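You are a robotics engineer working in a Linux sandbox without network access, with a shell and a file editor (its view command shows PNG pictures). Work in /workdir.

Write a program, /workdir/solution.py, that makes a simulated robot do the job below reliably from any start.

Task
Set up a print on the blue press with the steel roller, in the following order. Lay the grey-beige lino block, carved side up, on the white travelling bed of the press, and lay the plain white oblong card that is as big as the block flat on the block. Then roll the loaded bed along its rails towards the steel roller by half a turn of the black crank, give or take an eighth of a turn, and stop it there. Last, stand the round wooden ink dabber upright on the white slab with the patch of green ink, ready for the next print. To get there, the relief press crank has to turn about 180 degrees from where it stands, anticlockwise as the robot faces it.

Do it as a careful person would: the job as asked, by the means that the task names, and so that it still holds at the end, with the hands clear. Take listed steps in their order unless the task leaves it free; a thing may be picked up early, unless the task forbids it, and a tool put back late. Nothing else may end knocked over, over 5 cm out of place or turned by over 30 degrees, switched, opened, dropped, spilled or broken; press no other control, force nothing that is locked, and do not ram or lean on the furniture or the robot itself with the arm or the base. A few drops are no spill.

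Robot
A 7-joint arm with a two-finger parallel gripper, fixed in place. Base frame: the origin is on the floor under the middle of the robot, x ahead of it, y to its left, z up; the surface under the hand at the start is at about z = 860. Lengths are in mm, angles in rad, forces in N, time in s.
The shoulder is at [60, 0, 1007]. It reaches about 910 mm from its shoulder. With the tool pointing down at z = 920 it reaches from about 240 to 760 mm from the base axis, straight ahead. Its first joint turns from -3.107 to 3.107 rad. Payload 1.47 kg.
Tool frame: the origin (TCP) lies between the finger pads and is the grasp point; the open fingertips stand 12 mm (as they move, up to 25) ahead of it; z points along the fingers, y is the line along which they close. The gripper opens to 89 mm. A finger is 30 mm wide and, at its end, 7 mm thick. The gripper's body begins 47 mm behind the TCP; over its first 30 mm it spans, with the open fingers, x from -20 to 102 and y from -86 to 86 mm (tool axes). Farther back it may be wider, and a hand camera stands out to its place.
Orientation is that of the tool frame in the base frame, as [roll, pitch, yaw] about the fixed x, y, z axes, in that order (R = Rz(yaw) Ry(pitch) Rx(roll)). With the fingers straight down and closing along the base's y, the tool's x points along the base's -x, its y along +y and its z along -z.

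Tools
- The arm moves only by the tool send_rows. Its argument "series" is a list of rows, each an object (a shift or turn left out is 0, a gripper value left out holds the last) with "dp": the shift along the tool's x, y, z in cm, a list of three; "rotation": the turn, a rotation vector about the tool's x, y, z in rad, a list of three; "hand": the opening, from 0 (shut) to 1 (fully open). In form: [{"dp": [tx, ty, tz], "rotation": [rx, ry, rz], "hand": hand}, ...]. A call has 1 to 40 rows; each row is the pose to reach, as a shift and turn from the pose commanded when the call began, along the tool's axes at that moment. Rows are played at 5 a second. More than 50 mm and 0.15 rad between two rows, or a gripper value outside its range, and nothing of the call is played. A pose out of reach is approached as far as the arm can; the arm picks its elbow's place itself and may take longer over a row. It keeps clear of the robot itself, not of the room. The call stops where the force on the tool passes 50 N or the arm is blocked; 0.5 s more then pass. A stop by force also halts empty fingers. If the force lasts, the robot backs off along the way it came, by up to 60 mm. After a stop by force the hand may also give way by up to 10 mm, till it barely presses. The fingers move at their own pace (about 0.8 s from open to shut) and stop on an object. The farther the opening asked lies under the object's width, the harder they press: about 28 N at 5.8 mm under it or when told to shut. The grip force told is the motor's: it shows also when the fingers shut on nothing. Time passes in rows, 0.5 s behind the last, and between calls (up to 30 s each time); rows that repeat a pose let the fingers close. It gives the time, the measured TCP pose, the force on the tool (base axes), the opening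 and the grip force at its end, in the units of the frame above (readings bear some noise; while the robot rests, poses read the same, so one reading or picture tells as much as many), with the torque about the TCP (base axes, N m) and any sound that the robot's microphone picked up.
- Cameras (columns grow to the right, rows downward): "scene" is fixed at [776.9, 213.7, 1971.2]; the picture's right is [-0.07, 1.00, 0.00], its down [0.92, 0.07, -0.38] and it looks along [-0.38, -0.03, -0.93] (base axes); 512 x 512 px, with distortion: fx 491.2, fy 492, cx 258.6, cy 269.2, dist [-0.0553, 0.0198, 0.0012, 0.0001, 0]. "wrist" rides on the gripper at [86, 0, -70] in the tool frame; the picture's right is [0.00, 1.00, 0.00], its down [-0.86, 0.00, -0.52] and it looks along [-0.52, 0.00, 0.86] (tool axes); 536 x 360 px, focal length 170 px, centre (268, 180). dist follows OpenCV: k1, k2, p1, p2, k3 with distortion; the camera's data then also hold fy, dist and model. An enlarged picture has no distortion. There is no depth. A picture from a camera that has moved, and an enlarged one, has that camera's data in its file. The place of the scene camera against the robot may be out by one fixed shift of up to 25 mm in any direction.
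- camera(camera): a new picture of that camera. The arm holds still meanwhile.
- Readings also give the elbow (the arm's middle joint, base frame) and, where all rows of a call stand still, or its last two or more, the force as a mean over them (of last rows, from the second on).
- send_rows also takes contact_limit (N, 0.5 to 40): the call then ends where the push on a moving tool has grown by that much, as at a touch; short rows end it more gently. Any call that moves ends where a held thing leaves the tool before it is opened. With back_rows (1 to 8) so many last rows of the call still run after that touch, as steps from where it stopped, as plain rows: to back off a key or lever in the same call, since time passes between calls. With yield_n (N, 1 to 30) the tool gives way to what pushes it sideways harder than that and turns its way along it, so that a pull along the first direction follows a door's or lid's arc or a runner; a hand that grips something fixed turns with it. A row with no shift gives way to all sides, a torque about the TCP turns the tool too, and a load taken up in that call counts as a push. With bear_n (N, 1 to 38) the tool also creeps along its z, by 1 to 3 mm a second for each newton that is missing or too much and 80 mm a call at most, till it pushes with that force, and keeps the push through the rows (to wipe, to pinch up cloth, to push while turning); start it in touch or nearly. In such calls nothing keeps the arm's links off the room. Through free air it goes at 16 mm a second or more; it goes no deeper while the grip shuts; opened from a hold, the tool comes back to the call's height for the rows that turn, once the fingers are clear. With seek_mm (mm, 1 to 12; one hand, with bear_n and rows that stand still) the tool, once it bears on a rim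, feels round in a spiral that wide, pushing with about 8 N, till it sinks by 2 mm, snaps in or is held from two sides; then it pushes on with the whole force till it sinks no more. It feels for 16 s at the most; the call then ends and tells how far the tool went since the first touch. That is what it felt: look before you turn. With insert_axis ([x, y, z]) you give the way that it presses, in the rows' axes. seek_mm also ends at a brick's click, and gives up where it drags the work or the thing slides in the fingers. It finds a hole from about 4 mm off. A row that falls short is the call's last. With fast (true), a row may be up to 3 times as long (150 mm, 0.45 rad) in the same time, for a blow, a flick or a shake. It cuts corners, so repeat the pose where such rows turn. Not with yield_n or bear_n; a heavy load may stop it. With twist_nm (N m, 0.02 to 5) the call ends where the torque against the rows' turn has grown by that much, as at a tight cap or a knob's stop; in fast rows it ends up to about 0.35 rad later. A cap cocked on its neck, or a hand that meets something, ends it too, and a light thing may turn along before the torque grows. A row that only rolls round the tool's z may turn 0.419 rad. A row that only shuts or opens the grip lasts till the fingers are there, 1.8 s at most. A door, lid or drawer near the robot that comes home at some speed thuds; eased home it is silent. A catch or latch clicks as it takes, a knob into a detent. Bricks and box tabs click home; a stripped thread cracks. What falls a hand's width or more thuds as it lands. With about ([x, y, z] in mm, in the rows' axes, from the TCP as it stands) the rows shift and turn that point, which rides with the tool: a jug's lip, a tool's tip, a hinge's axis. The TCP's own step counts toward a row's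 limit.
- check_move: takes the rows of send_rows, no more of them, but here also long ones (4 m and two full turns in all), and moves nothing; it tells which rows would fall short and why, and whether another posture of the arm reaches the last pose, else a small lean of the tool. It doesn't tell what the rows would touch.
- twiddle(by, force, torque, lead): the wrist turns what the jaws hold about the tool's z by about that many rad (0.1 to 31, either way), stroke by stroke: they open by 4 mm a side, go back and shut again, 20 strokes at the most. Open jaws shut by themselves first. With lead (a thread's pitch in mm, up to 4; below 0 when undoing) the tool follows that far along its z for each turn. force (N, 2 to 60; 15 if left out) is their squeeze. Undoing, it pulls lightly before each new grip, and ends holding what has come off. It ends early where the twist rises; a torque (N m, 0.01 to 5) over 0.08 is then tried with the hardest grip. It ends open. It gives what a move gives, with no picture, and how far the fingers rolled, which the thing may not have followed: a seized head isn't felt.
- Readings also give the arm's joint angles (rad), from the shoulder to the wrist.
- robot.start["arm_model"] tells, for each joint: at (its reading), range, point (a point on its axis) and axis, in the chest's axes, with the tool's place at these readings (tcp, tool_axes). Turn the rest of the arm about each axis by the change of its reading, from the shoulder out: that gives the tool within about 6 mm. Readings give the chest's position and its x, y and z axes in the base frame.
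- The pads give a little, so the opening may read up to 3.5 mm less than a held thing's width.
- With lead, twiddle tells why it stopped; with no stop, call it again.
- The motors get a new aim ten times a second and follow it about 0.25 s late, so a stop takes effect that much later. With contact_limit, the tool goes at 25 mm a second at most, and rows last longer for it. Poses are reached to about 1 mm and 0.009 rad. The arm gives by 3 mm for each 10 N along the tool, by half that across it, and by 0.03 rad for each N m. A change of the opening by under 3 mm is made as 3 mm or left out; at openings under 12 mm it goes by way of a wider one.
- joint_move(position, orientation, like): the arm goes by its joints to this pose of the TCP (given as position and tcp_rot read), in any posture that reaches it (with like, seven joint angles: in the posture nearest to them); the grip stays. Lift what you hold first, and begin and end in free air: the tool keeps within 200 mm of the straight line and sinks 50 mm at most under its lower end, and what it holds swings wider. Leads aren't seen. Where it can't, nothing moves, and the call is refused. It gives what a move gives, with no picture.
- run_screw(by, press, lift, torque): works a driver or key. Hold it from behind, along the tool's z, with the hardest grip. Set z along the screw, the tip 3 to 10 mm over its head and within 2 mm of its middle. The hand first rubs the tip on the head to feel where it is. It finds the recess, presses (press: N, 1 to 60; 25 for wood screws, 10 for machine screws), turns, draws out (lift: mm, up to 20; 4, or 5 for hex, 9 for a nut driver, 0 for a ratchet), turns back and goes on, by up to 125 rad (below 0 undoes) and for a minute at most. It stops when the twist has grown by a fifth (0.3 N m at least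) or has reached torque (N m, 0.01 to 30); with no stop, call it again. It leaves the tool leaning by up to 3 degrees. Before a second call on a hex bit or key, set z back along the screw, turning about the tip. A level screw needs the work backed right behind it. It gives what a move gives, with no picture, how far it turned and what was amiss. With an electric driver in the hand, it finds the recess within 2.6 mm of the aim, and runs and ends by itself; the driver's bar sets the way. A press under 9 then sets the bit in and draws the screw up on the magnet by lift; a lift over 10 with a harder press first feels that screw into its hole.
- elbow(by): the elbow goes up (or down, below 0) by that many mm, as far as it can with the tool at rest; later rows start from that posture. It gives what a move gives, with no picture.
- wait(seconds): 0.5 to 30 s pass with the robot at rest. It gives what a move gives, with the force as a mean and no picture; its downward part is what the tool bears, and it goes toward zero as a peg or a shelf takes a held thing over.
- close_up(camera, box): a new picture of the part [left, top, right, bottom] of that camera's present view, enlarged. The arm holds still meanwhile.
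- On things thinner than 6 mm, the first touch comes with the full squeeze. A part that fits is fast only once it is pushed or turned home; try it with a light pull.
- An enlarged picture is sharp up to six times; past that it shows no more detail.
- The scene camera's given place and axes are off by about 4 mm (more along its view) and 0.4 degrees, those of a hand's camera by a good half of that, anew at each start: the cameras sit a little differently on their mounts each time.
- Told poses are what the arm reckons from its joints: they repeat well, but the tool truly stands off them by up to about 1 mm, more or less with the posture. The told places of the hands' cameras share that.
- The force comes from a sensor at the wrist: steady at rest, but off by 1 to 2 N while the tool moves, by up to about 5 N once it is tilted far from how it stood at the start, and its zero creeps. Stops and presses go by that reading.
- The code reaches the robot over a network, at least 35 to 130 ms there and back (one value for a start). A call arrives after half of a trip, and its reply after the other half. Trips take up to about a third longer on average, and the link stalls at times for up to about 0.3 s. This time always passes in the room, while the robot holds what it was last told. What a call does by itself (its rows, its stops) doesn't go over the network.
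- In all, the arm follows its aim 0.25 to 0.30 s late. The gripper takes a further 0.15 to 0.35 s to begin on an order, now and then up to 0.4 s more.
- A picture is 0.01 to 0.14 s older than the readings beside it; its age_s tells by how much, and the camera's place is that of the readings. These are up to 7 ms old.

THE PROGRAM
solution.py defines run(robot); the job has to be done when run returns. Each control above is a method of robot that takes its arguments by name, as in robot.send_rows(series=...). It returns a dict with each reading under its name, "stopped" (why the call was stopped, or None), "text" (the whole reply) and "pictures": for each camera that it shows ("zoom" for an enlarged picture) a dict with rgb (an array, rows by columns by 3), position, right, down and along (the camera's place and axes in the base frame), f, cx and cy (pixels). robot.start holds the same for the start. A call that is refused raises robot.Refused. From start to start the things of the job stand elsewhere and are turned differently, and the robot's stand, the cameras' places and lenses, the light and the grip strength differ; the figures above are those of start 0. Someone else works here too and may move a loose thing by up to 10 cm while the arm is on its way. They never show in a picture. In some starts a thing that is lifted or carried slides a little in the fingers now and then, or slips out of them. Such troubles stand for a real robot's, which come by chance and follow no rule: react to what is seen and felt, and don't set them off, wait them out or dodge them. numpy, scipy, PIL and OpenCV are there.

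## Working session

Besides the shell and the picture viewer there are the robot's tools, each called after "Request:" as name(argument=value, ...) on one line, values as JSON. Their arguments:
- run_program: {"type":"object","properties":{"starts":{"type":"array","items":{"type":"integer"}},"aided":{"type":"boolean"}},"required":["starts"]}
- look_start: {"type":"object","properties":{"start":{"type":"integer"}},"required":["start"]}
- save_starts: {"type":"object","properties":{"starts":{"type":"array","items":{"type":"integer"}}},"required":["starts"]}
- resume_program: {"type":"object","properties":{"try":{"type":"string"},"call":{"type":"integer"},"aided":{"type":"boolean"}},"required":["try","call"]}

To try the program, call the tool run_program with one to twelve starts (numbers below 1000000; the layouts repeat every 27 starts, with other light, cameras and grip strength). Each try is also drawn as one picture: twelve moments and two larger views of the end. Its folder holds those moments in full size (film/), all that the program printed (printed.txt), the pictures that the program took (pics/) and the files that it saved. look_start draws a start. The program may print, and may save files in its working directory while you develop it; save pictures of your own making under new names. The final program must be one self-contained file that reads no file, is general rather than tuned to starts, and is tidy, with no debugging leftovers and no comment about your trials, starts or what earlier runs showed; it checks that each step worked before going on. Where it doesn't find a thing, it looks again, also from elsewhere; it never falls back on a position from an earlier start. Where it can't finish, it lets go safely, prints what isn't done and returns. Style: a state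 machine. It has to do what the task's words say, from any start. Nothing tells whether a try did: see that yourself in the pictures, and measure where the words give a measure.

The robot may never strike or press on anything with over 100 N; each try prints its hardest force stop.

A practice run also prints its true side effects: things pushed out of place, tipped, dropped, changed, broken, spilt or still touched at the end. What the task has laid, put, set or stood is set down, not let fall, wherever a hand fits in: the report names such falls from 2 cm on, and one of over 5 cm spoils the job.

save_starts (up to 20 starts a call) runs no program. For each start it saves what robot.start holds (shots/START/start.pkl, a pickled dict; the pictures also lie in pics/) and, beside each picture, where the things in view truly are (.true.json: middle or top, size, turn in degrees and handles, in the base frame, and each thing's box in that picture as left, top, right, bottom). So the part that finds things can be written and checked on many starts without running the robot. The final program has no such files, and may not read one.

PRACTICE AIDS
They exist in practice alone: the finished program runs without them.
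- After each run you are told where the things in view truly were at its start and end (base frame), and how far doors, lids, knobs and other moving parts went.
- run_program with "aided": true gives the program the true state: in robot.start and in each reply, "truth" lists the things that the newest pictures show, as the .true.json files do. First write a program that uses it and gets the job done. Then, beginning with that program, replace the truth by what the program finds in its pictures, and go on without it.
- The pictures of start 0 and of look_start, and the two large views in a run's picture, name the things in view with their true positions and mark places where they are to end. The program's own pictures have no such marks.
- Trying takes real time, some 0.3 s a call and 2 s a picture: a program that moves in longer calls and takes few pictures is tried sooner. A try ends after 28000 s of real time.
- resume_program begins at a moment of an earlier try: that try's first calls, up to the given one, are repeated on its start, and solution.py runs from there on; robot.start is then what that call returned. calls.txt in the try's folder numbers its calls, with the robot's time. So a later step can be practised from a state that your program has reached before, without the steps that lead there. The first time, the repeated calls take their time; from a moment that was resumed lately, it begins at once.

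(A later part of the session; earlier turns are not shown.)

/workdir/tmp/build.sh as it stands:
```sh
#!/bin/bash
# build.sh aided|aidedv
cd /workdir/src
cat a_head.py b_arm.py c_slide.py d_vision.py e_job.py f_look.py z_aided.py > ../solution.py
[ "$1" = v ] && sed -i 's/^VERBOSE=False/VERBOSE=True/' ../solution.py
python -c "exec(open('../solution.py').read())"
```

```bash
cd /workdir; cat src/d_vision.py
```

```text
# ---------------------------------------------------------------- seeing
# Colours are (lightness, warmth, pinkness) on a log scale, and are judged against the surface round a thing.

COLOUR_AXES = np.array([[1 / 3, 1, 1], [1 / 3, 0, -2], [1 / 3, -1, 1]], np.float32)

# Where a thing is seen; how well its colours and its outline show there, and how much of it is in sight (0 to 1).
Sighting = namedtuple("Sighting", "pose match support seen")


class View:
    """A picture placed in the arm's working frame; what the hand hides in a wrist picture is left out."""

    def __init__(self, picture, arm, from_wrist=True):
        self.eye = arm.axes.T @ (picture["position"] - arm.origin)
        self.frame = arm.axes.T @ np.column_stack([picture[axis] for axis in ("right", "down", "along")])
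        self.focal = np.array([picture["f"], picture.get("fy", picture["f"])])
        self.centre = np.array([picture["cx"], picture["cy"]])
        self.distortion = picture.get("dist", (0.0,) * 5)
        blur = max(0.4, picture["f"] / 600) if from_wrist else 0.6
        self.image = np.log(cv2.GaussianBlur(picture["rgb"].astype(np.float32), (0, 0), blur) + 8) @ COLOUR_AXES
        self.tool = arm.here.R
        if from_wrist:
            self.correct(arm.camera_error)
            self.hide_hand(arm.here._replace(gap=arm.reply["finger_gap"]))

    def correct(self, error):
        """Allows for a shift and a turn of the camera, given in the tool's frame."""
        self.eye = self.eye + self.tool @ error[:3]
        self.frame = Rotation.from_rotvec(self.tool @ error[3:]).as_matrix() @ self.frame

    def hide_hand(self, hand):
        p, R, gap = hand
        tip, swing = tip_length(gap), knuckle_angle(gap) + rad(27)
        knuckle_y, knuckle_z = 23 + 55 * np.sin(swing), 55 * np.cos(swing) - 97
        heel = [(gap / 2 - 1, tip - 52), (gap / 2 + 16, tip - 42)]
        finger = [(gap / 2 - 1, tip + 1), (gap / 2 + 7, tip + 1), (gap / 2 + 13, tip - 10)]
        knuckle = [(knuckle_y + 4, knuckle_z + 4), (knuckle_y + 8, knuckle_z - 10), (knuckle_y - 35, knuckle_z - 15)]
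        hulls = [[(x, side * y, z) for x in (-15, 15) for y, z in heel + part]
                 for part in (finger, knuckle) for side in (-1, 1)]
        hulls.append([(x, y, z) for x, z in ((26, -48), (40, -80)) for y in (-70, 70)])
        for hull in hulls:
            self.hide(placed(np.array(hull), p, R))

    def hide(self, corners):
        """Leaves out what a convex body with those corners hides."""
        pixels, hidden = self.pixels(corners), np.zeros(self.image.shape[:2], np.uint8)
        if np.isfinite(pixels).all():
            cv2.fillConvexPoly(hidden, cv2.convexHull(pixels.astype(np.int32)), 1)
        self.image[hidden > 0] = np.nan

    def pixels(self, points):
        x, y, depth = np.moveaxis((points - self.eye) @ self.frame, -1, 0)
        x, y = (np.clip(value / np.maximum(depth, 1.0), -9, 9) for value in (x, y))
        k1, k2, p1, p2, k3 = self.distortion
        r2 = np.minimum(x * x + y * y, 1.0)
        radial = 1 + r2 * (k1 + r2 * (k2 + r2 * k3))
        bent = np.stack([x * radial + 2 * p1 * x * y + p2 * (r2 + 2 * x * x),
                         y * radial + 2 * p2 * x * y + p1 * (r2 + 2 * y * y)], -1)
        return np.where(depth[..., None] > 1, bent * self.focal + self.centre, np.nan)

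    def colours(self, points):
        """The colours at which points [..., n, 3] are seen; NaN out of sight."""
        pixels = np.nan_to_num(self.pixels(points), nan=-9).astype(np.float32)
        found = cv2.remap(self.image, pixels.reshape(-1, *pixels.shape[-2:]), None, cv2.INTER_LINEAR,
                          borderValue=(np.nan,) * 3)
        return found.reshape(points.shape)

    def surface(self, zone, z):
        """The commonest colour in a zone (x from, x to, y from, y to) at that height; NaN out of sight."""
        colours = self.colours(grid(zone, 5.0, z)).reshape(-1, 3)
        colours = colours[np.isfinite(colours[:, 0])]
        return np.median(colours, 0) if len(colours) > 50 else np.full(3, np.nan)


def grid(zone, step, z):
    """Points [y, x] that cover a zone."""
    x, y = np.meshgrid(np.arange(zone[0], zone[1], step), np.arange(zone[2], zone[3], step))
    return np.stack([x, y, np.full(x.shape, z)], -1)


def around(place, reach):
    return place[0] - reach, place[0] + reach, place[1] - reach, place[1] + reach


def all_of(*margins):
    """Evidence from -1 to 1 that all the margins are positive; 0 where nothing is seen."""
    return np.nan_to_num(np.tanh(np.min(margins, 0))).astype(np.float32)


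def woodiness(colour):
    """Warmth, allowing for the way in which wood pales in bright light."""
    return colour[..., 1] + 0.35 * np.maximum(colour[..., 0], -0.4)


def like_lino(colour):
    light, warmth, pink = np.moveaxis(colour, -1, 0)
    return all_of((-0.055 - woodiness(colour)) / 0.06, (0.41 - light + warmth) / 0.05, (light + 0.9) / 0.2,
                  (warmth + 0.36) / 0.05, (0.07 - np.abs(pink + 0.01)) / 0.02)


def like_lino_on_white(colour):
    return all_of((colour[..., 1] - 0.1) / 0.04, (-0.2 - colour[..., 0]) / 0.1, (colour[..., 0] + 1.3) / 0.2)


def like_paper(colour):
    light, warmth, pink = np.moveaxis(colour, -1, 0)
    return all_of((light - warmth - 0.4) / 0.12, (-0.14 - warmth) / 0.06, (light - 0.02) / 0.1, (pink + 0.07) / 0.03)


def like_bench(colour):
    return all_of((woodiness(colour) + 0.13) / 0.04, (0.05 - colour[..., 2]) / 0.02, (colour[..., 0] + 1.2) / 0.2)


def like_dark_wood(colour):
    light, warmth, pink = np.moveaxis(np.nan_to_num(colour), -1, 0)
    return np.clip([(-0.3 - light) / 0.6, (warmth + 0.2) / 0.15, 0.4 + pink / 0.17], 0, 1).prod(0)


def like_black(colour):
    return all_of((-0.55 - colour[..., 0]) / 0.3, (colour[..., 1] + 0.75) / 0.1)


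def best_matches(layers, zone, step, reach, yaws, count):
    """The best poses in the zone, well apart, each with its score.

    A layer is (evidence on the zone's grid widened by `reach`, function that weighs points in the thing's frame)."""
    span = np.arange(-round(reach / step), round(reach / step) + 1) * step
    points = np.stack([*np.meshgrid(span, span), np.zeros((len(span),) * 2)], -1)
    scores = np.array([sum(cv2.matchTemplate(np.float32(evidence), np.float32(weigh(points @ yawed(yaw))), cv2.TM_CCORR)
                           for evidence, weigh in layers) for yaw in yaws])
    best, found = scores.max(0), []
    for _ in range(count):
        row, column = np.unravel_index(best.argmax(), best.shape)
        pose = np.array([zone[0] + column * step, zone[2] + row * step, yaws[scores[:, row, column].argmax()]])
        found.append((best[row, column], pose))
        cv2.circle(best, (int(column), int(row)), int(12 / step) + 4, -9, -1)
    return found


def widened(zone, step, reach, z):
    reach = round(reach / step) * step
    return grid(np.add(zone, (-reach, reach + step, -reach, reach + step)), step, z)


def balanced(inside, outside):
    return inside / inside.sum() / 2 - outside / outside.sum() / 2


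def edge_offsets(view, middles, normals, lengths, reach, scale):
    """For each piece of edge: how far out along its normal the colour within gives way, and how clearly.

    `scale` is what counts as a clear change in each of the colour's three parts."""
    out = np.arange(-reach - 3, reach + 3.1, 0.5)
    along = np.cross(UP, normals)[:, None] * np.outer(lengths, np.linspace(-0.4, 0.4, 9))[..., None]
    points = (middles[:, None] + along)[:, :, None] + normals[:, None, None] * out[:, None]
    colours = view.colours(points.reshape(len(middles), -1, 3)).reshape(points.shape).mean(1)
    seen = np.isfinite(colours).all((1, 2))
    offsets, strengths = np.zeros(len(middles)), np.full(len(middles), np.nan)
    if seen.any():
        ratio = np.exp((colours[seen] - np.median(colours[seen, :3], (0, 1))) @ np.linalg.inv(COLOUR_AXES))
        unlike = np.linalg.norm((ratio - 1) @ COLOUR_AXES / scale, axis=-1)
        rise = 4 * gaussian_filter1d(unlike, 2.0, order=1, mode="nearest")
        best = (rise[:, 6:-6] / (1 + unlike[:, :-12])).argmax(1) + 6
        near = np.abs(np.arange(len(out)) - best[:, None]) <= 4
        steep = near * np.maximum(rise - 0.6 * (rise * near).max(1, keepdims=True), 1e-6)
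        pieces = np.arange(len(best))
        offsets[seen] = steep @ out / steep.sum(1)
        strengths[seen] = np.maximum(unlike[pieces, best + 3], unlike[pieces, best + 6]) - unlike[pieces, best - 6]
    return offsets, strengths


def pieces_of(corners, count):
    """Cuts level edges, from corner to corner with the thing on the left, into (middle, outward normal, length)."""
    pieces = []
    for a, b in zip(np.array(corners[:-1], float), np.array(corners[1:], float)):
        length = np.linalg.norm(b - a)
        pieces += [(a + t * (b - a), np.cross(b - a, UP) / length, 0.9 * length / count)
                   for t in 0.04 + 0.92 * (np.arange(count) + 0.5) / count]
    return pieces


def measure_pieces(view, pieces, scale, pose, reach):
    """Of the pieces in sight, for a thing at `pose`: places, normals, offsets, strengths, and how the offsets
    grow with the thing's x, y, yaw (by 1/50 rad) and with the blur that swells it."""
    middles, normals, lengths = (np.array(column) for column in zip(*pieces))
    middles, normals = middles @ yawed(pose[2]).T, normals @ yawed(pose[2]).T
    rows = np.column_stack([normals[:, :2], np.cross(middles, normals)[:, 2] / 50, np.ones(len(pieces))])
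    middles = middles + at_height(pose, 0)
    offsets, strengths = edge_offsets(view, middles, normals, lengths, reach, scale)
    return [column[np.isfinite(strengths)] for column in (middles, normals, offsets, strengths, rows)]


def best_change(rows, offsets, strengths, reach, stiffness):
    """The change of the unknowns that explains the offsets, bar stray ones, and which pieces bear it out."""
    change = np.zeros(len(stiffness))
    for tolerance in reach / np.array([1, 1.5, 2, 2]):
        weights = np.clip(strengths - 0.4, 0, 1.5) / (1 + ((offsets - rows @ change) / tolerance) ** 2) ** 2
        change = np.linalg.solve(rows.T * weights @ rows + np.diag(stiffness), rows.T * weights @ offsets)
    return change, (strengths > 0.9) & (np.abs(offsets - rows @ change) < 2.2)


class Oblong:
    """A flat thing, known by its four edges and by its colour, which a round patch in the middle doesn't share."""

    def __init__(self, half, height, evidence, scale, patch=0.0):
        self.half, self.height, self.evidence, self.scale, self.patch = half, height, evidence, scale, patch

    def weigh(self, points):
        out, radius = (np.abs(points[..., :2]) - self.half).max(-1), np.linalg.norm(points, axis=-1)
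        return balanced((out < 0) & (radius >= self.patch * 1.1), (out > 1) & (out < 11) | (radius < self.patch * 0.8))

    def weigh_rim(self, points):
        off = np.abs((np.abs(points[..., :2]) - self.half).max(-1))
        return balanced(off < 2.5, (off > 5) & (off < 11))

    def fit(self, view, pose, level, reaches=(8.0, 4.0, 3.0)):
        """Moves the outline from `pose` on to the picture's edges: the new pose, its support, and how much is seen."""
        pieces = pieces_of(outline((0, 0, 0), self.half, level + self.height)[[0, 1, 2, 3, 0]], 4)
        for reach in reaches:
            _, _, offsets, strengths, rows = measure_pieces(view, pieces, self.scale, pose, reach)
            change, shown = best_change(rows, offsets, strengths, reach, (0.03, 0.03, 0.03, 3))
            pose = pose + change[:3] / (1, 1, 50)
        return pose, shown.sum() / max(len(shown), 1), len(shown) / len(pieces)

    def sightings(self, view, zone, level, surface):
        """The likeliest places in the zone, for a thing that rests at `level` on a surface of that colour."""
        step, reach = 3.0, np.hypot(*self.half) + 12
        colours = view.colours(widened(zone, step, reach, level + self.height)) - surface
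        change = np.linalg.norm(np.gradient(colours / self.scale, axis=(0, 1)), axis=(0, 3))
        layers = [(0.75 * self.evidence(colours), self.weigh), (all_of(change / 0.6), self.weigh_rim)]
        for match, pose in best_matches(layers, zone, step, reach, rad(np.arange(-90, 90, 5)), 4):
            pose, support, seen = self.fit(view, pose, level)
            yield Sighting(pose, match, support, seen)


class Dabber:
    """It is known by its dark round foot, part of which the handle hides."""

    FOOT_Z, REACH = 12.0, 36.0
    HANDLE = ((26, 11), (40, 9), (55, 11), (70, 13), (80, 14), (92, 9))         # height, radius

    def handle_mask(self, points, eye):
        """Which points of the foot's plane the handle hides; they and the eye are given from the foot's middle."""
        hidden = np.zeros(points.shape[:-1], bool)
        for height, radius in self.HANDLE:
            spread = eye[2] / (eye[2] - height + self.FOOT_Z)
            hidden |= np.linalg.norm(points[..., :2] - eye[:2] * (1 - spread), axis=-1) < radius * spread + 1
        return hidden

    def weigh(self, points, eye=None):
        out = np.linalg.norm(points, axis=-1) - DABBER_RADIUS
        shown = True if eye is None else ~self.handle_mask(points, eye)
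        return balanced((out < -0.5) & (out > -12) & shown, (out > 0.5) & (out < 8) & shown)

    def sightings(self, view, zone, level, surface):
        def best(zone, step, weigh, count):
            evidence = like_dark_wood(view.colours(widened(zone, step, self.REACH, level + self.FOOT_Z)) - surface)
            return best_matches([(evidence, weigh)], zone, step, self.REACH, [0.0], count)

        rim = DABBER_RADIUS * heading(np.arange(17) * np.pi / 8)
        for _, rough in best(zone, 3.0, self.weigh, 4):
            eye = view.eye - at_height(rough, level + self.FOOT_Z)
            match, pose = best(around(rough, 16), 1.0, lambda points: self.weigh(points, eye), 1)[0]
            middle = at_height(pose, level + self.FOOT_Z)
            normals = rim[~self.handle_mask(1.15 * rim, view.eye - middle)] / DABBER_RADIUS
            inner, outer = (view.colours(middle + normals[None] * (DABBER_RADIUS + out))[0] for out in (-3, 3))
            step = (like_dark_wood(inner - surface) - like_dark_wood(outer - surface) > 0.3) | ((outer - inner)[:, 0] > 0.25)
            seen = np.isfinite(inner + outer)[:, 0]
            yield Sighting(pose, 2.9 * match, step[seen].sum() / max(seen.sum(), 1), seen.sum() / max(len(seen), 6))


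LOOKS = {"slab": Oblong(SLAB_HALF, SLAB_THICKNESS, like_paper, (0.12, 0.08, 0.07), patch=45.0),
         "block": Oblong(SHEET_HALF - 1.5, THICKNESS["block"], like_lino, (0.25, 0.08, 0.07)),
         "card": Oblong(SHEET_HALF, THICKNESS["card"], like_paper, (0.12, 0.08, 0.07)),
         "dabber": Dabber()}
BLOCK_ON_BED = Oblong(SHEET_HALF - 1.5, THICKNESS["block"], like_lino_on_white, (0.15, 0.08, 0.1))
CARD_ON_BLOCK = Oblong(SHEET_HALF, THICKNESS["card"], None, (0.05, 0.08, 0.1))


def likeliest(sightings):
    """The best of the sightings that are good enough, or None."""
    good = [one for one in sightings if one.match > 0.42 and one.support > 0.6 and one.seen > 0.6
            and one.match + one.support > 1.25]
    return max(good, key=lambda one: one.match + one.support * np.sqrt(one.seen), default=None)


def spot_stack(view, near, bed_x, white):
    """The poses of the card and of the block under it, near a pose on the bed; None if no card shows there."""
    def card_rim(points):
        out = (np.abs(points[..., :2]) - SHEET_HALF).max(-1)
        return balanced((out < 0) & (out > -6), (out > 0) & (out < 4))

    step, reach, level = 1.5, 85.0, BED_Z + THICKNESS["block"]
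    zone, yaws = around(near, 48), near[2] + rad(np.arange(-30, 31, 2))
    colours = view.colours(widened(zone, step, reach, level)) - white
    paper = np.nan_to_num(np.clip(colours[..., 0] / 0.25, -1, 0.3) - np.clip(colours[..., 1] / 0.15, 0, 1))
    card, support, _ = CARD_ON_BLOCK.fit(view, best_matches([(paper, card_rim)], zone, step, reach, yaws, 1)[0][1],
                                         level, (4.0, 3.0))
    points = widened(zone, step, reach, level)
    out = (np.abs((points - at_height(card, level)) @ yawed(card[2]))[..., :2] - SHEET_HALF).max(-1)
    lino = like_lino_on_white(colours)
    if support < 0.55 or (lino[out < -3] > 0).mean() > 0.15:
        return None

    def block_top(points):
        return (np.abs(points[..., :2]) <= SHEET_HALF).all(-1)

    on_bed = (np.abs(points[..., :2] - (bed_x, 0)) < BED_HALF - 4).all(-1)
    bare = np.where(out > 0, np.where(on_bed, lino, -0.2), 0.01)
    return card, best_matches([(bare, block_top)], zone, step, reach, card[2] + rad(np.arange(-30, 31)), 1)[0][1]


def carving_depth(view, pose, level):
    """How strongly the lightness varies over the middle of the block."""
    points = placed(grid((-42, 42, -26, 26), 1.0, THICKNESS["block"]), at_height(pose, level), yawed(pose[2]))
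    light = view.colours(points)[..., 0]
    return np.nanstd(cv2.GaussianBlur(light, (0, 0), 1.5) - cv2.GaussianBlur(light, (0, 0), 8))


def spot_press(views, zone, step, yaws):
    """The press's rough pose in the zone, by its blue foot and its white bed, and how well it matches (to 1)."""
    def within(points, *parts):
        x, y = points[..., 0], points[..., 1]
        return np.any([(x > x0) & (x < x1) & (y > y0) & (y < y1) for x0, x1, y0, y1 in parts], 0)

    def foot(points):
        return balanced(within(points, (-288, 293, -116, -98), (70, 293, -116, 60)),
                        within(points, (-288, 335, -160, -120), (300, 335, -120, 60)))

    def bed(points):
        return balanced(within(points, (-280, -55, -88, 88)),
                        within(points, (-310, 290, -120, -96), (-310, -288, -96, 88), (70, 290, -96, 88)))

    reach, blue, white = 375.0, 0.0, 0.0
    for view in views:
        low, high = (view.colours(widened(zone, step, reach, z)) for z in (BENCH_Z + 12, BED_Z))
        usual = np.nanmedian(view.image[..., 0])
        blue += all_of((-0.2 - low[..., 1]) / 0.15, (usual - 0.2 - low[..., 0]) / 0.2) / len(views)
        white += all_of((0.24 - np.abs(high[..., 1])) / 0.06, (high[..., 0] - usual + 0.1) / 0.15) / len(views)
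    match, pose = best_matches([(blue / 2, foot), (white / 2, bed)], zone, step, reach, yaws, 1)[0]
    return pose, match


def fit_press(views, pose):
    """The press's exact pose and the error of the hand's camera, by the edges of the foot and of the bed in
    several views; and their support. The views are corrected on the way."""
    foot = [piece for corners, count in (([(-285, -114.5), (-60, -114.5)], 6), ([(60, -114.5), (285, -114.5)], 6),
                                         ([(290, -60), (290, 60)], 4))
            for piece in pieces_of([(x, y, BENCH_Z + 12.5) for x, y in corners], count)]
    bed = pieces_of(outline((BED_X, 0, 0), BED_HALF, BED_Z)[[0, 1, 2, 3, 0]], 6)
    error, units = np.zeros(6), np.array([1, 1, 1, 400, 400, 400])
    stiffness = np.array([0.01, 0.01, 0.01, 2, 1, 1, 0.5, 3, 3, 3])
    for reach in (16.0, 8.0, 4.0, 3.0):
        found = []
        for view, (pieces, scale) in product(views, ((foot, (0.5, 0.5, 2.0)), (bed, (0.15, 0.2, 0.2)))):
            places, normals, offsets, strengths, rows = measure_pieces(view, pieces, scale, pose, reach)
            rays = places - view.eye
            slopes = (rays * normals).sum(1) / rays[:, 2]        # above 0 the side under the edge shows
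            by_shift = np.outer(slopes, UP) - normals
            by_error = np.hstack([by_shift @ view.tool, np.cross(rays, by_shift) @ view.tool])
            found.append([part[slopes < 0.1] for part in
                          (np.hstack([rows, by_error / units]), offsets + by_error @ error, strengths)])
        change, shown = best_change(*map(np.concatenate, zip(*found)), reach, stiffness)
        for view in views:
            view.correct(change[4:] / units - error)
        pose, error = pose + change[:3] / (1, 1, 50), change[4:] / units
    return pose, error, shown.sum() / max(len(shown), 40)


def straight_edge(view, corners, count, scale):
    """How far outward of the corners' line an edge is seen; None where it doesn't show."""
    middles, normals, lengths = (np.array(column) for column in zip(*pieces_of(corners, count)))
    offsets, strengths = edge_offsets(view, middles, normals, lengths, 7.0, scale)
    offsets = offsets[strengths > 0.9]
    agreeing = np.abs(offsets - offsets[:, None]) < 1.5
    if len(offsets) == 0 or agreeing.sum(1).max() < max(3, count / 4):
        return None
    return offsets[agreeing[agreeing.sum(1).argmax()]].mean()


def steepest_rise(profile, width):
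    """Where the profile rises most, comparing `width` values on either side."""
    return np.convolve(profile, np.repeat([1, -1], width), "valid").argmax() + width


def spot_bench_edge(view, wood, xs, ys):
    """The y of the bench's front edge in that stretch, or None."""
    points = grid((*xs, *ys), 2.0, BENCH_Z)
    y = points[steepest_rise(like_bench(view.colours(points) - wood).mean(1), 6), 0, 1] - 1
    offset = straight_edge(view, [(x, y, BENCH_Z) for x in xs], int((xs[1] - xs[0]) / 25), (0.25, 0.08, 0.06))
    return None if offset is None else y - offset


def bed_colour(view, x):
    """The colour of the bed's long margins, between x and the roller."""
    colours = view.colours(np.concatenate([grid((x, -55, y, y + 18), 3.0, BED_Z) for y in (-84, 66)])).reshape(-1, 3)
    return np.nanmedian(colours[np.argsort(-colours[:, 0])[:len(colours) // 2]], 0)


def spot_bed(view):
    """The x of the bed's middle, by its left end, or None."""
    points = grid((-340, -70, -70, 10), 2.0, BED_Z)
    colours = view.colours(points) - bed_colour(view, -150)
    white = all_of((colours[..., 0] + 0.35) / 0.1, (0.15 - np.abs(colours[..., 1])) / 0.05)
    x = points[0, steepest_rise(white.mean(0), 12), 0] - 1
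    offset = straight_edge(view, [(x, y, BED_Z) for y in (10, -75)], 6, (0.15, 0.2, 0.2))
    return None if offset is None else x - offset + BED_HALF[0]


def spot_crank(view, wood, near):
    """The crank's angle: the given one, or one near it where its black handle shows clearly."""
    angles = near + rad(np.arange(-12.0, 13.0))
    y, out = (part.ravel() for part in np.meshgrid(np.arange(HANDLE_Y[0] - 14, -132, 3), np.arange(-22.0, 23, 2)))
    axis = handle_point(angles[:, None], y)
    across = np.cross(axis - view.eye, (0, 1, 0))
    points = axis + out[:, None] * across / np.linalg.norm(across, axis=-1, keepdims=True)
    beyond = np.maximum(np.abs(out) - HANDLE_RADIUS, HANDLE_Y[0] - y)
    scores = gaussian_filter1d(like_black(view.colours(points) - wood) @ balanced(beyond < -1, beyond > 2), 2)
    return angles[scores.argmax()] if scores.max() > 0.55 else near
```

```bash
cd /workdir; cat src/f_look.py src/z_aided.py; cat tmp/ed.py tmp/mkres.py tmp/p3.py tmp/rep.sh tmp/z_drop.py tmp/st2.py tmp/vm.py tmp/off.py
```

```text
    # ---- looking

    def look(self, point, turn=0.0, distance=290.0):
        """A view of the point from above; `turn` picks the way that the camera faces."""
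        paths, costs = [], []
        for yaw, lean, extra in product(rad([0, -30, 30, -60, 60, -100, 100]), rad([13, 30, 48]), (0.0, 60.0)):
            R = upright(QUARTER + turn + yaw, lean)
            paths.append([Way(point - R @ ((distance + extra) * SIGHT + CAMERA), R, FULL_GAP)])
            costs.append(1.5 * abs(yaw) + 1.5 * lean + extra / 200)
        self.approach(paths, costs, "look")
        return self.view()

    def view(self):
        return View(self.robot.camera(camera="wrist")["pictures"]["wrist"], self.arm)

    def close_view(self, view, point, reach):
        """An enlarged picture of what lies within `reach` of the point in the view just taken."""
        pixels = view.pixels(point + reach * heading(np.arange(8) * np.pi / 4))
        corners = np.clip([pixels.min(0), pixels.max(0)], 0, view.image.shape[1::-1])
        reply = self.robot.close_up(camera="wrist", box=corners.round().astype(int).ravel().tolist())
        return View(reply["pictures"]["zoom"], self.arm)

    def wood(self, view):
        return view.surface((BENCH_LEFT + 10, 430, -350, -125), BENCH_Z)

    def sight(self, view, name):
        """The best sighting of the thing on the bench, or None."""
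        zone = (BENCH_LEFT + 12, 420, self.edge - 20, -40)
        sightings = LOOKS[name].sightings(view, zone, BENCH_Z, self.wood(view))
        taken = furniture(self.edge)
        if name != "slab" and "slab" in self.places:
            taken.append(standing(self.places["slab"], SLAB_HALF, BENCH_Z, SLAB_THICKNESS))
        return likeliest(one for one in sightings if clearance(taken, at_height(one.pose, BENCH_Z)) > 0)

    def notice(self, view):
        """Notes the things that the view shows on the bench and that belong there still; gives their names."""
        names = set()
        for name in LOOKS:
            sighting = self.levels.get(name, BENCH_Z) == BENCH_Z and self.sight(view, name)
            if sighting and apart(sighting.pose, view.eye) < 1.3 * (view.eye[2] - BENCH_Z):
                self.places[name], self.levels[name] = sighting.pose, BENCH_Z
                names.add(name)
        if "block" in names and "card" not in names and self.block_is_on_card(margin=25.0):
            block = self.places["block"]
            view.hide(outline(block, SHEET_HALF + 2, BENCH_Z + THICKNESS["block"]))
            self.places["card"] = max(LOOKS["card"].sightings(view, around(block, 150), BENCH_Z, self.wood(view)),
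                                      key=lambda one: one.match).pose
        return names

    def locate_on_bench(self, name):
        """Looks at the thing from close by, and searches the bench if it has gone. Tells whether it was found."""
        # From right above, the dabber's handle hides its foot; and being small, it must show twice at one place.
        aside, agreement = ((30, -70, 0), 12.0) if name == "dabber" else (0, 70.0)
        others = [(np.array([x, -260.0, BENCH_Z]), turn) for turn in (0.0, 0.9) for x in (30, -220, 260)]
        self.levels[name] = BENCH_Z
        for turn in (0.0, 0.5, -0.5) * 4:
            aimed = self.places.pop(name, None)
            if aimed is not None:
                view = self.look(at_height(aimed, BENCH_Z) + aside, turn)
            elif others:
                view = self.look(*others.pop(0), distance=350.0)
            else:
                break
            if name in self.notice(view) and aimed is not None and apart(aimed, self.places[name]) < agreement:
                self.measure_edge(view, self.places[name][0])
                return True
        return False

    def measure_edge(self, view, x):
        """Measures the bench's edge once more near x, if the camera stood well over the bench."""
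        xs = max(x - 200, BENCH_LEFT + 15), x + 200
        edge = spot_bench_edge(view, self.wood(view), xs, (self.edge - 25, self.edge + 25))
        if edge is not None and view.eye[1] > edge + 30:
            self.edges.append(edge)

    def locate_on_bed(self, name):
        """Looks for the block on the bed, or for the card on the block. Tells whether it is there."""
        middle = np.array([self.bed_x, 0.0, BED_Z])
        for turn in (0.0, 0.8):
            view = self.close_view(self.look(middle - (0, 25, 0), turn), middle, 135.0)
            white = bed_colour(view, self.bed_x - 112)
            if name == "card":
                stack = spot_stack(view, self.places["block"], self.bed_x, white)
                if stack:
                    self.places["card"], self.places["block"] = stack
                    self.levels["card"] = BED_Z + THICKNESS["block"]
                    return True
            else:
                sighting = likeliest(BLOCK_ON_BED.sightings(view, around(middle, 105), BED_Z, white))
                if sighting:
                    self.places["block"], self.levels["block"] = sighting.pose, BED_Z
                    return True
        return False

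    def locate_sheet(self, name):
        searches = [self.locate_on_bench, self.locate_on_bed]
        if self.levels.get(name, BENCH_Z) > BENCH_Z:
            searches.reverse()
        if not any(search(name) for search in searches):
            raise GiveUp(f"the {name} is nowhere to be seen")

    def has_moved(self, name):
        """A last glance from where the hand is: whether the thing seems to have left its place."""
        view, pose, level = self.view(), self.places[name], self.levels[name]
        if name == "dabber":
            found, _, support, seen = max(LOOKS[name].sightings(view, around(pose, 6), level, self.wood(view)),
                                          key=lambda one: one.match)
        else:
            found, support, seen = LOOKS[name].fit(view, pose, level)
        doubted = self.doubts.get(name)
        if seen < 0.3 or (support > 0.5 and apart(found, pose) < 6) or (doubted is not None and apart(doubted, pose) < 4):
            return False
        self.doubts[name] = pose
        return True

    def locate_crank(self):
        """Notes where the bed and the crank that drives it stand."""
        for x, turn in ((-130, 0.0), (-170, 0.6), (-90, -0.6)):
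            view = self.look(np.array([x, -120.0, BED_Z]), turn, 310.0)
            bed_x = spot_bed(view)
            if bed_x is not None:
                self.bed_x, self.crank = bed_x, spot_crank(view, self.wood(view), (bed_x - BED_X) / BED_TRAVEL)
                return
        raise GiveUp("the bed can't be made out")

    def locate_dabber(self):
        """Notes where the slab and the dabber stand."""
        if not self.locate_on_bench("slab"):
            raise GiveUp("the slab is nowhere to be seen")
        if self.visits[self.step, "move_dabber"]:
            slab, level = at_height(self.places["slab"], BENCH_Z + SLAB_THICKNESS), BENCH_Z + SLAB_THICKNESS
            view = self.look(slab + (-50, -60, 0))
            sighting = likeliest(LOOKS["dabber"].sightings(view, around(slab, 65), level, self.wood(view)))
            if sighting:
                self.places["dabber"], self.levels["dabber"] = sighting.pose, level
                return
        if not self.locate_on_bench("dabber"):
            raise GiveUp("the dabber is not seen standing anywhere")


def run(robot):
    Job(robot).run()


np.set_printoptions(precision=1, suppress=True, linewidth=200)
NAMES={'block':'lino block','card':'printing card','slab':'ink slab','dabber':'ink dabber','bed':'relief press bed top'}
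import pickle, time, sys, builtins
class Spy:
    def __init__(s,r): s.r=r; s.pics=[]; s.T={}; s.job=None
    def __getattr__(s,n):
        f=getattr(s.r,n)
        if n=='joint_move':
            def g(**k):
                try: return f(**k)
                except s.r.Refused as e: print('   refused',str(e)[:150]); raise
            return g
        if n not in('camera','close_up'): return f
        def g(**k):
            r=f(**k); T={t['name']:t for t in r.get('truth',[])}; s.T.update(T); a=s.job.arm
            fr=sys._getframe(1); calls=[]
            while fr and fr.f_code.co_name!='run': calls.append(fr.f_code.co_name); fr=fr.f_back
            s.pics.append(dict(pic=list(r['pictures'].values())[0],truth=T,origin=a.origin,axes=a.axes,here=tuple(a.here),gap=a.reply['finger_gap'],step=s.job.step,calls=[c for c in calls if c!='g'],error=a.camera_error.copy(),places=dict(s.job.places),edge=s.job.edge))
            return r
        return g
def told(j,name):
    t=j.robot.T.get(NAMES[name]); p=j.places.get(name); a=j.arm
    s=f"{name} {'-' if p is None else np.r_[p[:2],np.degrees(wrap(p[2],np.pi))]} z{j.levels.get(name,0):.0f}"
    if t and p is not None:
        c=a.axes.T@(np.array(t['centre'])-a.origin); y=rad(t['yaw'])-np.arctan2(a.axes[1,0],a.axes[0,0])
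        s+=f" err {np.r_[p[:2]-c[:2],np.degrees(wrap(p[2]-y,np.pi))*(name!='dabber')]} z{t['foot_top_z'][0]:.0f} t{t['tilt']}"
    return s
def frame_err(j):
    t=j.robot.T.get('relief press crank'); a=j.arm
    if not t: return ''
    v=a.axes.T@-np.array(t['axis']); return f"frame err {(a.axes.T@(np.array(t['pivot'])-a.origin))[:2]} {np.degrees(np.arctan2(-v[0],v[1])):.1f} true crank {t['now']}"
def trace(cls,name,fmt):
    f=getattr(cls,name)
    def g(self,*a,**k):
        r=f(self,*a,**k); s=fmt(self,a,k,r)
        if s: print(s)
        return r
    g.__name__=name; setattr(cls,name,g)
trace(Arm,'try_move',lambda s,a,k,r: f"   move t={s.reply['time_s']:.0f} {s.here.p} err {s.here.p-a[0][-1].p} f {np.array(s.reply['ft_force'])} gap {s.reply['finger_gap']} {str(r)[:60]}" if r and 'changed' not in r or VERBOSE else '')
trace(Arm,'feel_down',lambda s,a,k,r: f"   feel {r} {s.here.p[2]-a[0]:.1f}")
trace(Arm,'swing',lambda s,a,k,r: f"   swing {r} q {s.posture} dq {s.posture-a[1]}" if not r or np.abs(s.posture-a[1]).max()>.35 else '')
trace(Arm,'grip',lambda s,a,k,r: f"   grip {a[0]:.0f} {s.reply['finger_gap']} {s.reply['finger_force']}")
trace(Arm,'approach',lambda s,a,k,r: f"   approach {r}/{len(a[1])} q {s.posture}" if len(a[1][0])>2 or r is None else '')
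trace(Job,'locate_on_bench',lambda s,a,k,r: f"  bench {r} {told(s,a[0])} edge {s.edge:.1f}"+(' | '+told(s,'card') if a[0]=='block' and r and s.block_is_on_card(25) else ''))
trace(Job,'locate_on_bed',lambda s,a,k,r: f"  bed {r} {told(s,a[0])} | {told(s,'block') if a[0]=='card' else ''}")
trace(Job,'has_moved',lambda s,a,k,r: f"  MOVED {told(s,a[0])}" if r else '')
trace(Job,'locate_dabber',lambda s,a,k,r: f"  {told(s,'dabber')}")
trace(Job,'locate_crank',lambda s,a,k,r: f"  crank {np.degrees(s.crank):.0f} bed {s.bed_x:.1f} {frame_err(s)}")
trace(Job,'measure_press',lambda s,a,k,r: f"  camera {s.arm.camera_error[:3]} shoulder {s.arm.model.shoulder}")
trace(Job,'survey_bench',lambda s,a,k,r: f"  edge {s.edge:.1f} "+' | '.join(told(s,n) for n in LOOKS))
for n in 'find_sheet part_sheets slide_sheet lay_sheet check_sheet square_sheet find_crank turn_crank find_dabber move_dabber recover'.split():
    trace(Job,n,lambda s,a,k,r: f"-> {r.__name__} (step {s.step}, t={s.arm.reply['time_s']:.0f})" if r.__name__!='find_sheet' else '')
VERBOSE=False
LOG=open('log.txt','w')
def print(*a):
    builtins.print(*a,file=LOG,flush=True)
    if not str(a[0]).startswith(('  ','->')): builtins.print(str(a[0])[:110])
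def run(robot):
    spy=Spy(robot); j=spy.job=Job(spy)
    try: j.run()
    finally: builtins.print(dict((k[1][:6]+str(k[0]),v) for k,v in j.visits.items() if k[1] in MOST_VISITS and v>1)); pickle.dump(spy.pics,open('views.pkl','wb'))
def sub(f,a,b,n=1):
    s=open(f).read(); assert s.count(a)>=1,(f,a); open(f,'w').write(s.replace(a,b) if n==0 else s.replace(a,b,n))
def between(f,a,b,new):
    s=open(f).read(); i=s.index(a); k=s.index(b,i) if b else len(s); open(f,'w').write(s[:i]+new+s[k:])
A,B,C,D,E,F,Z=['/workdir/src/'+f+'.py' for f in 'a_head b_arm c_slide d_vision e_job f_look z_aided'.split()]
# mkres.py RUN body.py [view index] : builds solution.py that resumes with the frame of RUN; body defines go(job)
import sys,pickle,subprocess,numpy as np
run,body=sys.argv[1:3]; i=int(sys.argv[3]) if len(sys.argv)>3 else -1
n=int(run.split('start')[1])
import os
if not os.path.exists(f'/workdir/shots/{n}/start.pkl'): n%=27
S=pickle.load(open(f'/workdir/shots/{n}/start.pkl','rb'))
V=pickle.load(open(f'/workdir/runs/{run}/views.pkl','rb')); v=dict(V[i]); v['places']={k:x for w in V[:i%len(V)+1] for k,x in w['places'].items()}
subprocess.run('bash /workdir/tmp/build.sh',shell=True,check=True)
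def L(x):
    if isinstance(x,dict): return {k:L(y) for k,y in x.items()}
    return np.asarray(x).tolist()
keep={k:L(S[k]) for k in ('arm_model','chest axes','chest position')}
open('/workdir/solution.py','a').write(f'''
def run(robot):
    for k,x in {keep!r}.items():
        if k not in robot.start: robot.start[k]=x
    spy=Spy(robot); j=spy.job=Job(spy)
    j.arm.set_frame(np.array({L(v['origin'])}),np.array({L(v['axes'])})); j.arm.camera_error=np.array({L(v['error'])}); j.arm.gap=robot.start['finger_gap']
    j.places={{k:np.array(x) for k,x in {L(v['places'])}.items()}}; j.levels={{k:BENCH_Z for k in LOOKS}}; j.edges=[{float(v['edge'])}]; j.crank=j.crank_start=0.; j.bed_x=BED_X; j.step={v['step']}
    try: go(j)
    finally: pickle.dump(spy.pics,open('views.pkl','wb'))
def truth(j):
    j.robot.camera(camera='scene'); j.robot.camera(camera='wrist'); a=j.arm; out=[]
    for n in ('block','card','dabber'):
        t=j.robot.T.get(NAMES[n])
        if t: out.append(f"{{n}} {{np.r_[(a.axes.T@(np.array(t['centre'])-a.origin))[:2],wrap(t['yaw']-np.degrees(np.arctan2(a.axes[1,0],a.axes[0,0])),180)]}} z{{t['foot_top_z']}} t{{t['tilt']}}")
    print('T '+' | '.join(out[:2]))
def carry_on(j,state):
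    j.find_press=lambda: state
    j.find_press.__name__='resume'
    j.run()
'''+open(body).read())
def go(j):
    j.visits[0,'find_sheet']+=1; j.places.pop('block',None)
    carry_on(j,j.find_sheet)
#!/bin/bash
# rep.sh run-prefix : short digest of the logs
for d in /workdir/runs/$1*; do echo "== $(basename $d)"; grep -E "camera|crank -?[0-9]|bed (True|False)|False|MOVED|move t=|refused|^[A-Za-z]|dabber \[.*z868|approach None" $d/log.txt | grep -v "^  edge" | cut -c1-170; done

DROPS=DROPSET
_try=Arm.try_move
def dropping(self,ways,**k):
    fr=sys._getframe(2); fn=fr.f_code.co_name
    if fn in('lay_sheet','move_dabber') and self.holding and k.get('step')==25.0 and len(ways)>1:
        j=fr.f_locals['self']
        if j.step in DROPS:
            DROPS.remove(j.step)
            rng=np.random.default_rng(int(abs(self.camera_error[0])*1e6)+j.step); u=rng.uniform(0.05,1)
            p,R,g=subdivide([[self.here,*ways]],25.,.12); n=max(2,int(u*p.shape[1]))
            W=[Way(*w) for w in zip(p[0,1:n+2],R[0,1:n+2],g[0,1:n+2])]
            W=W[:-2]+[w._replace(gap=40. if j.step==3 else 14.) for w in W[-2:]]
            for i in range(0,len(W),38): self.reply=self.robot.send_rows(series=self.rows(W[i:i+38]+W[i:i+38][-1:]*3))
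            self.reply=self.robot.send_rows(series=[{'hand':.4 if j.step==3 else .15}]*4); self.gap=self.reply['finger_gap']
            print(f'DROP step {j.step} u {u:.2f} at {self.here.p}')
            return 'the held thing left the tool'
    return _try(self,ways,**k)
Arm.try_move=dropping
import sys,glob,re
for pre in sys.argv[1:]:
  for d in sorted(glob.glob(f'/workdir/runs/{pre}*')):
    try: L=open(d+'/log.txt').read().split('\n')
    except: continue
    step=0; blk=None
    for i,l in enumerate(L):
        m=re.search(r'step (\d)',l)
        if m: step=int(m[1])
        if l.startswith('   grip 0 ') and step<2:
            nxt=L[i+1:i+5]; f=[x for x in nxt[:2] if 'feel' in x]; b=[x for x in nxt if x.startswith('  bed True')]
            if f and b:
                nums=[[float(v) for v in g.split()] for g in re.findall(r'(?:card|block) \[([^\]]*)\]',b[0])]
                e=[round(a-c,1) for a,c in zip(nums[0],nums[1] if len(nums)>1 else (-168,0,0))]
                if abs(float(f[0].split()[2]))>2.5 or max(map(abs,e))>4: print(d[-4:],'bc'[step],l.split()[2:],'feel',f[0].split()[2],e, L[i-1].split()[1] )
            else: print(d[-4:],'bc'[step],l.split()[2:],[x[:90] for x in nxt[:1]])
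import sys,pickle,cv2,numpy as np
# vm.py out cols scale run:idx,idx ...
out,cols,sc=sys.argv[1],int(sys.argv[2]),float(sys.argv[3]); ims=[]
for a in sys.argv[4:]:
    r,_,ix=a.partition(':'); V=pickle.load(open(f'/workdir/runs/{r}/views.pkl','rb'))
    for i in (map(int,ix.split(',')) if ix else range(len(V))):
        im=cv2.resize(np.ascontiguousarray(V[i]['pic']['rgb'][...,::-1]),None,fx=sc,fy=sc,interpolation=cv2.INTER_AREA if sc<1 else cv2.INTER_CUBIC)
        cv2.putText(im,f'{r[-3:]}:{i}',(3,14),0,0.5,(0,0,255),1); ims.append(im)
h=max(i.shape[0] for i in ims); w=max(i.shape[1] for i in ims)
M=np.zeros((-(-len(ims)//cols)*h,cols*w,3),np.uint8)
for n,im in enumerate(ims): M[n//cols*h:n//cols*h+im.shape[0],n%cols*w:n%cols*w+im.shape[1]]=im
cv2.imwrite(out,M)
import sys,pickle; sys.path.insert(0,'/workdir/tmp')
import numpy as np
exec(''.join(open(f'/workdir/src/{f}.py').read() for f in ['a_head','b_arm','c_slide','d_vision','e_job','f_look']))
np.set_printoptions(precision=1,suppress=True,linewidth=200)
class R0:
    class Refused(Exception): pass
def job(run,i=-1):
    n=int(run.split('start')[1])%27
    r=R0(); r.start=pickle.load(open(f'/workdir/shots/{n}/start.pkl','rb'))
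    v=pickle.load(open(f'/workdir/runs/{run}/views.pkl','rb'))[i]
    j=Job(r); j.arm.set_frame(v['origin'],v['axes']); j.places=dict(v['places']); j.levels={k:BENCH_Z for k in LOOKS}; j.edges=[v['edge']]; j.crank=j.crank_start=0.; j.bed_x=BED_X; j.step=v['step']
    return j
```

```bash
cd /workdir; bash tmp/build.sh; cp -r src tmp/src_v5; wc -l solution.py
```

```text
1840 solution.py
```

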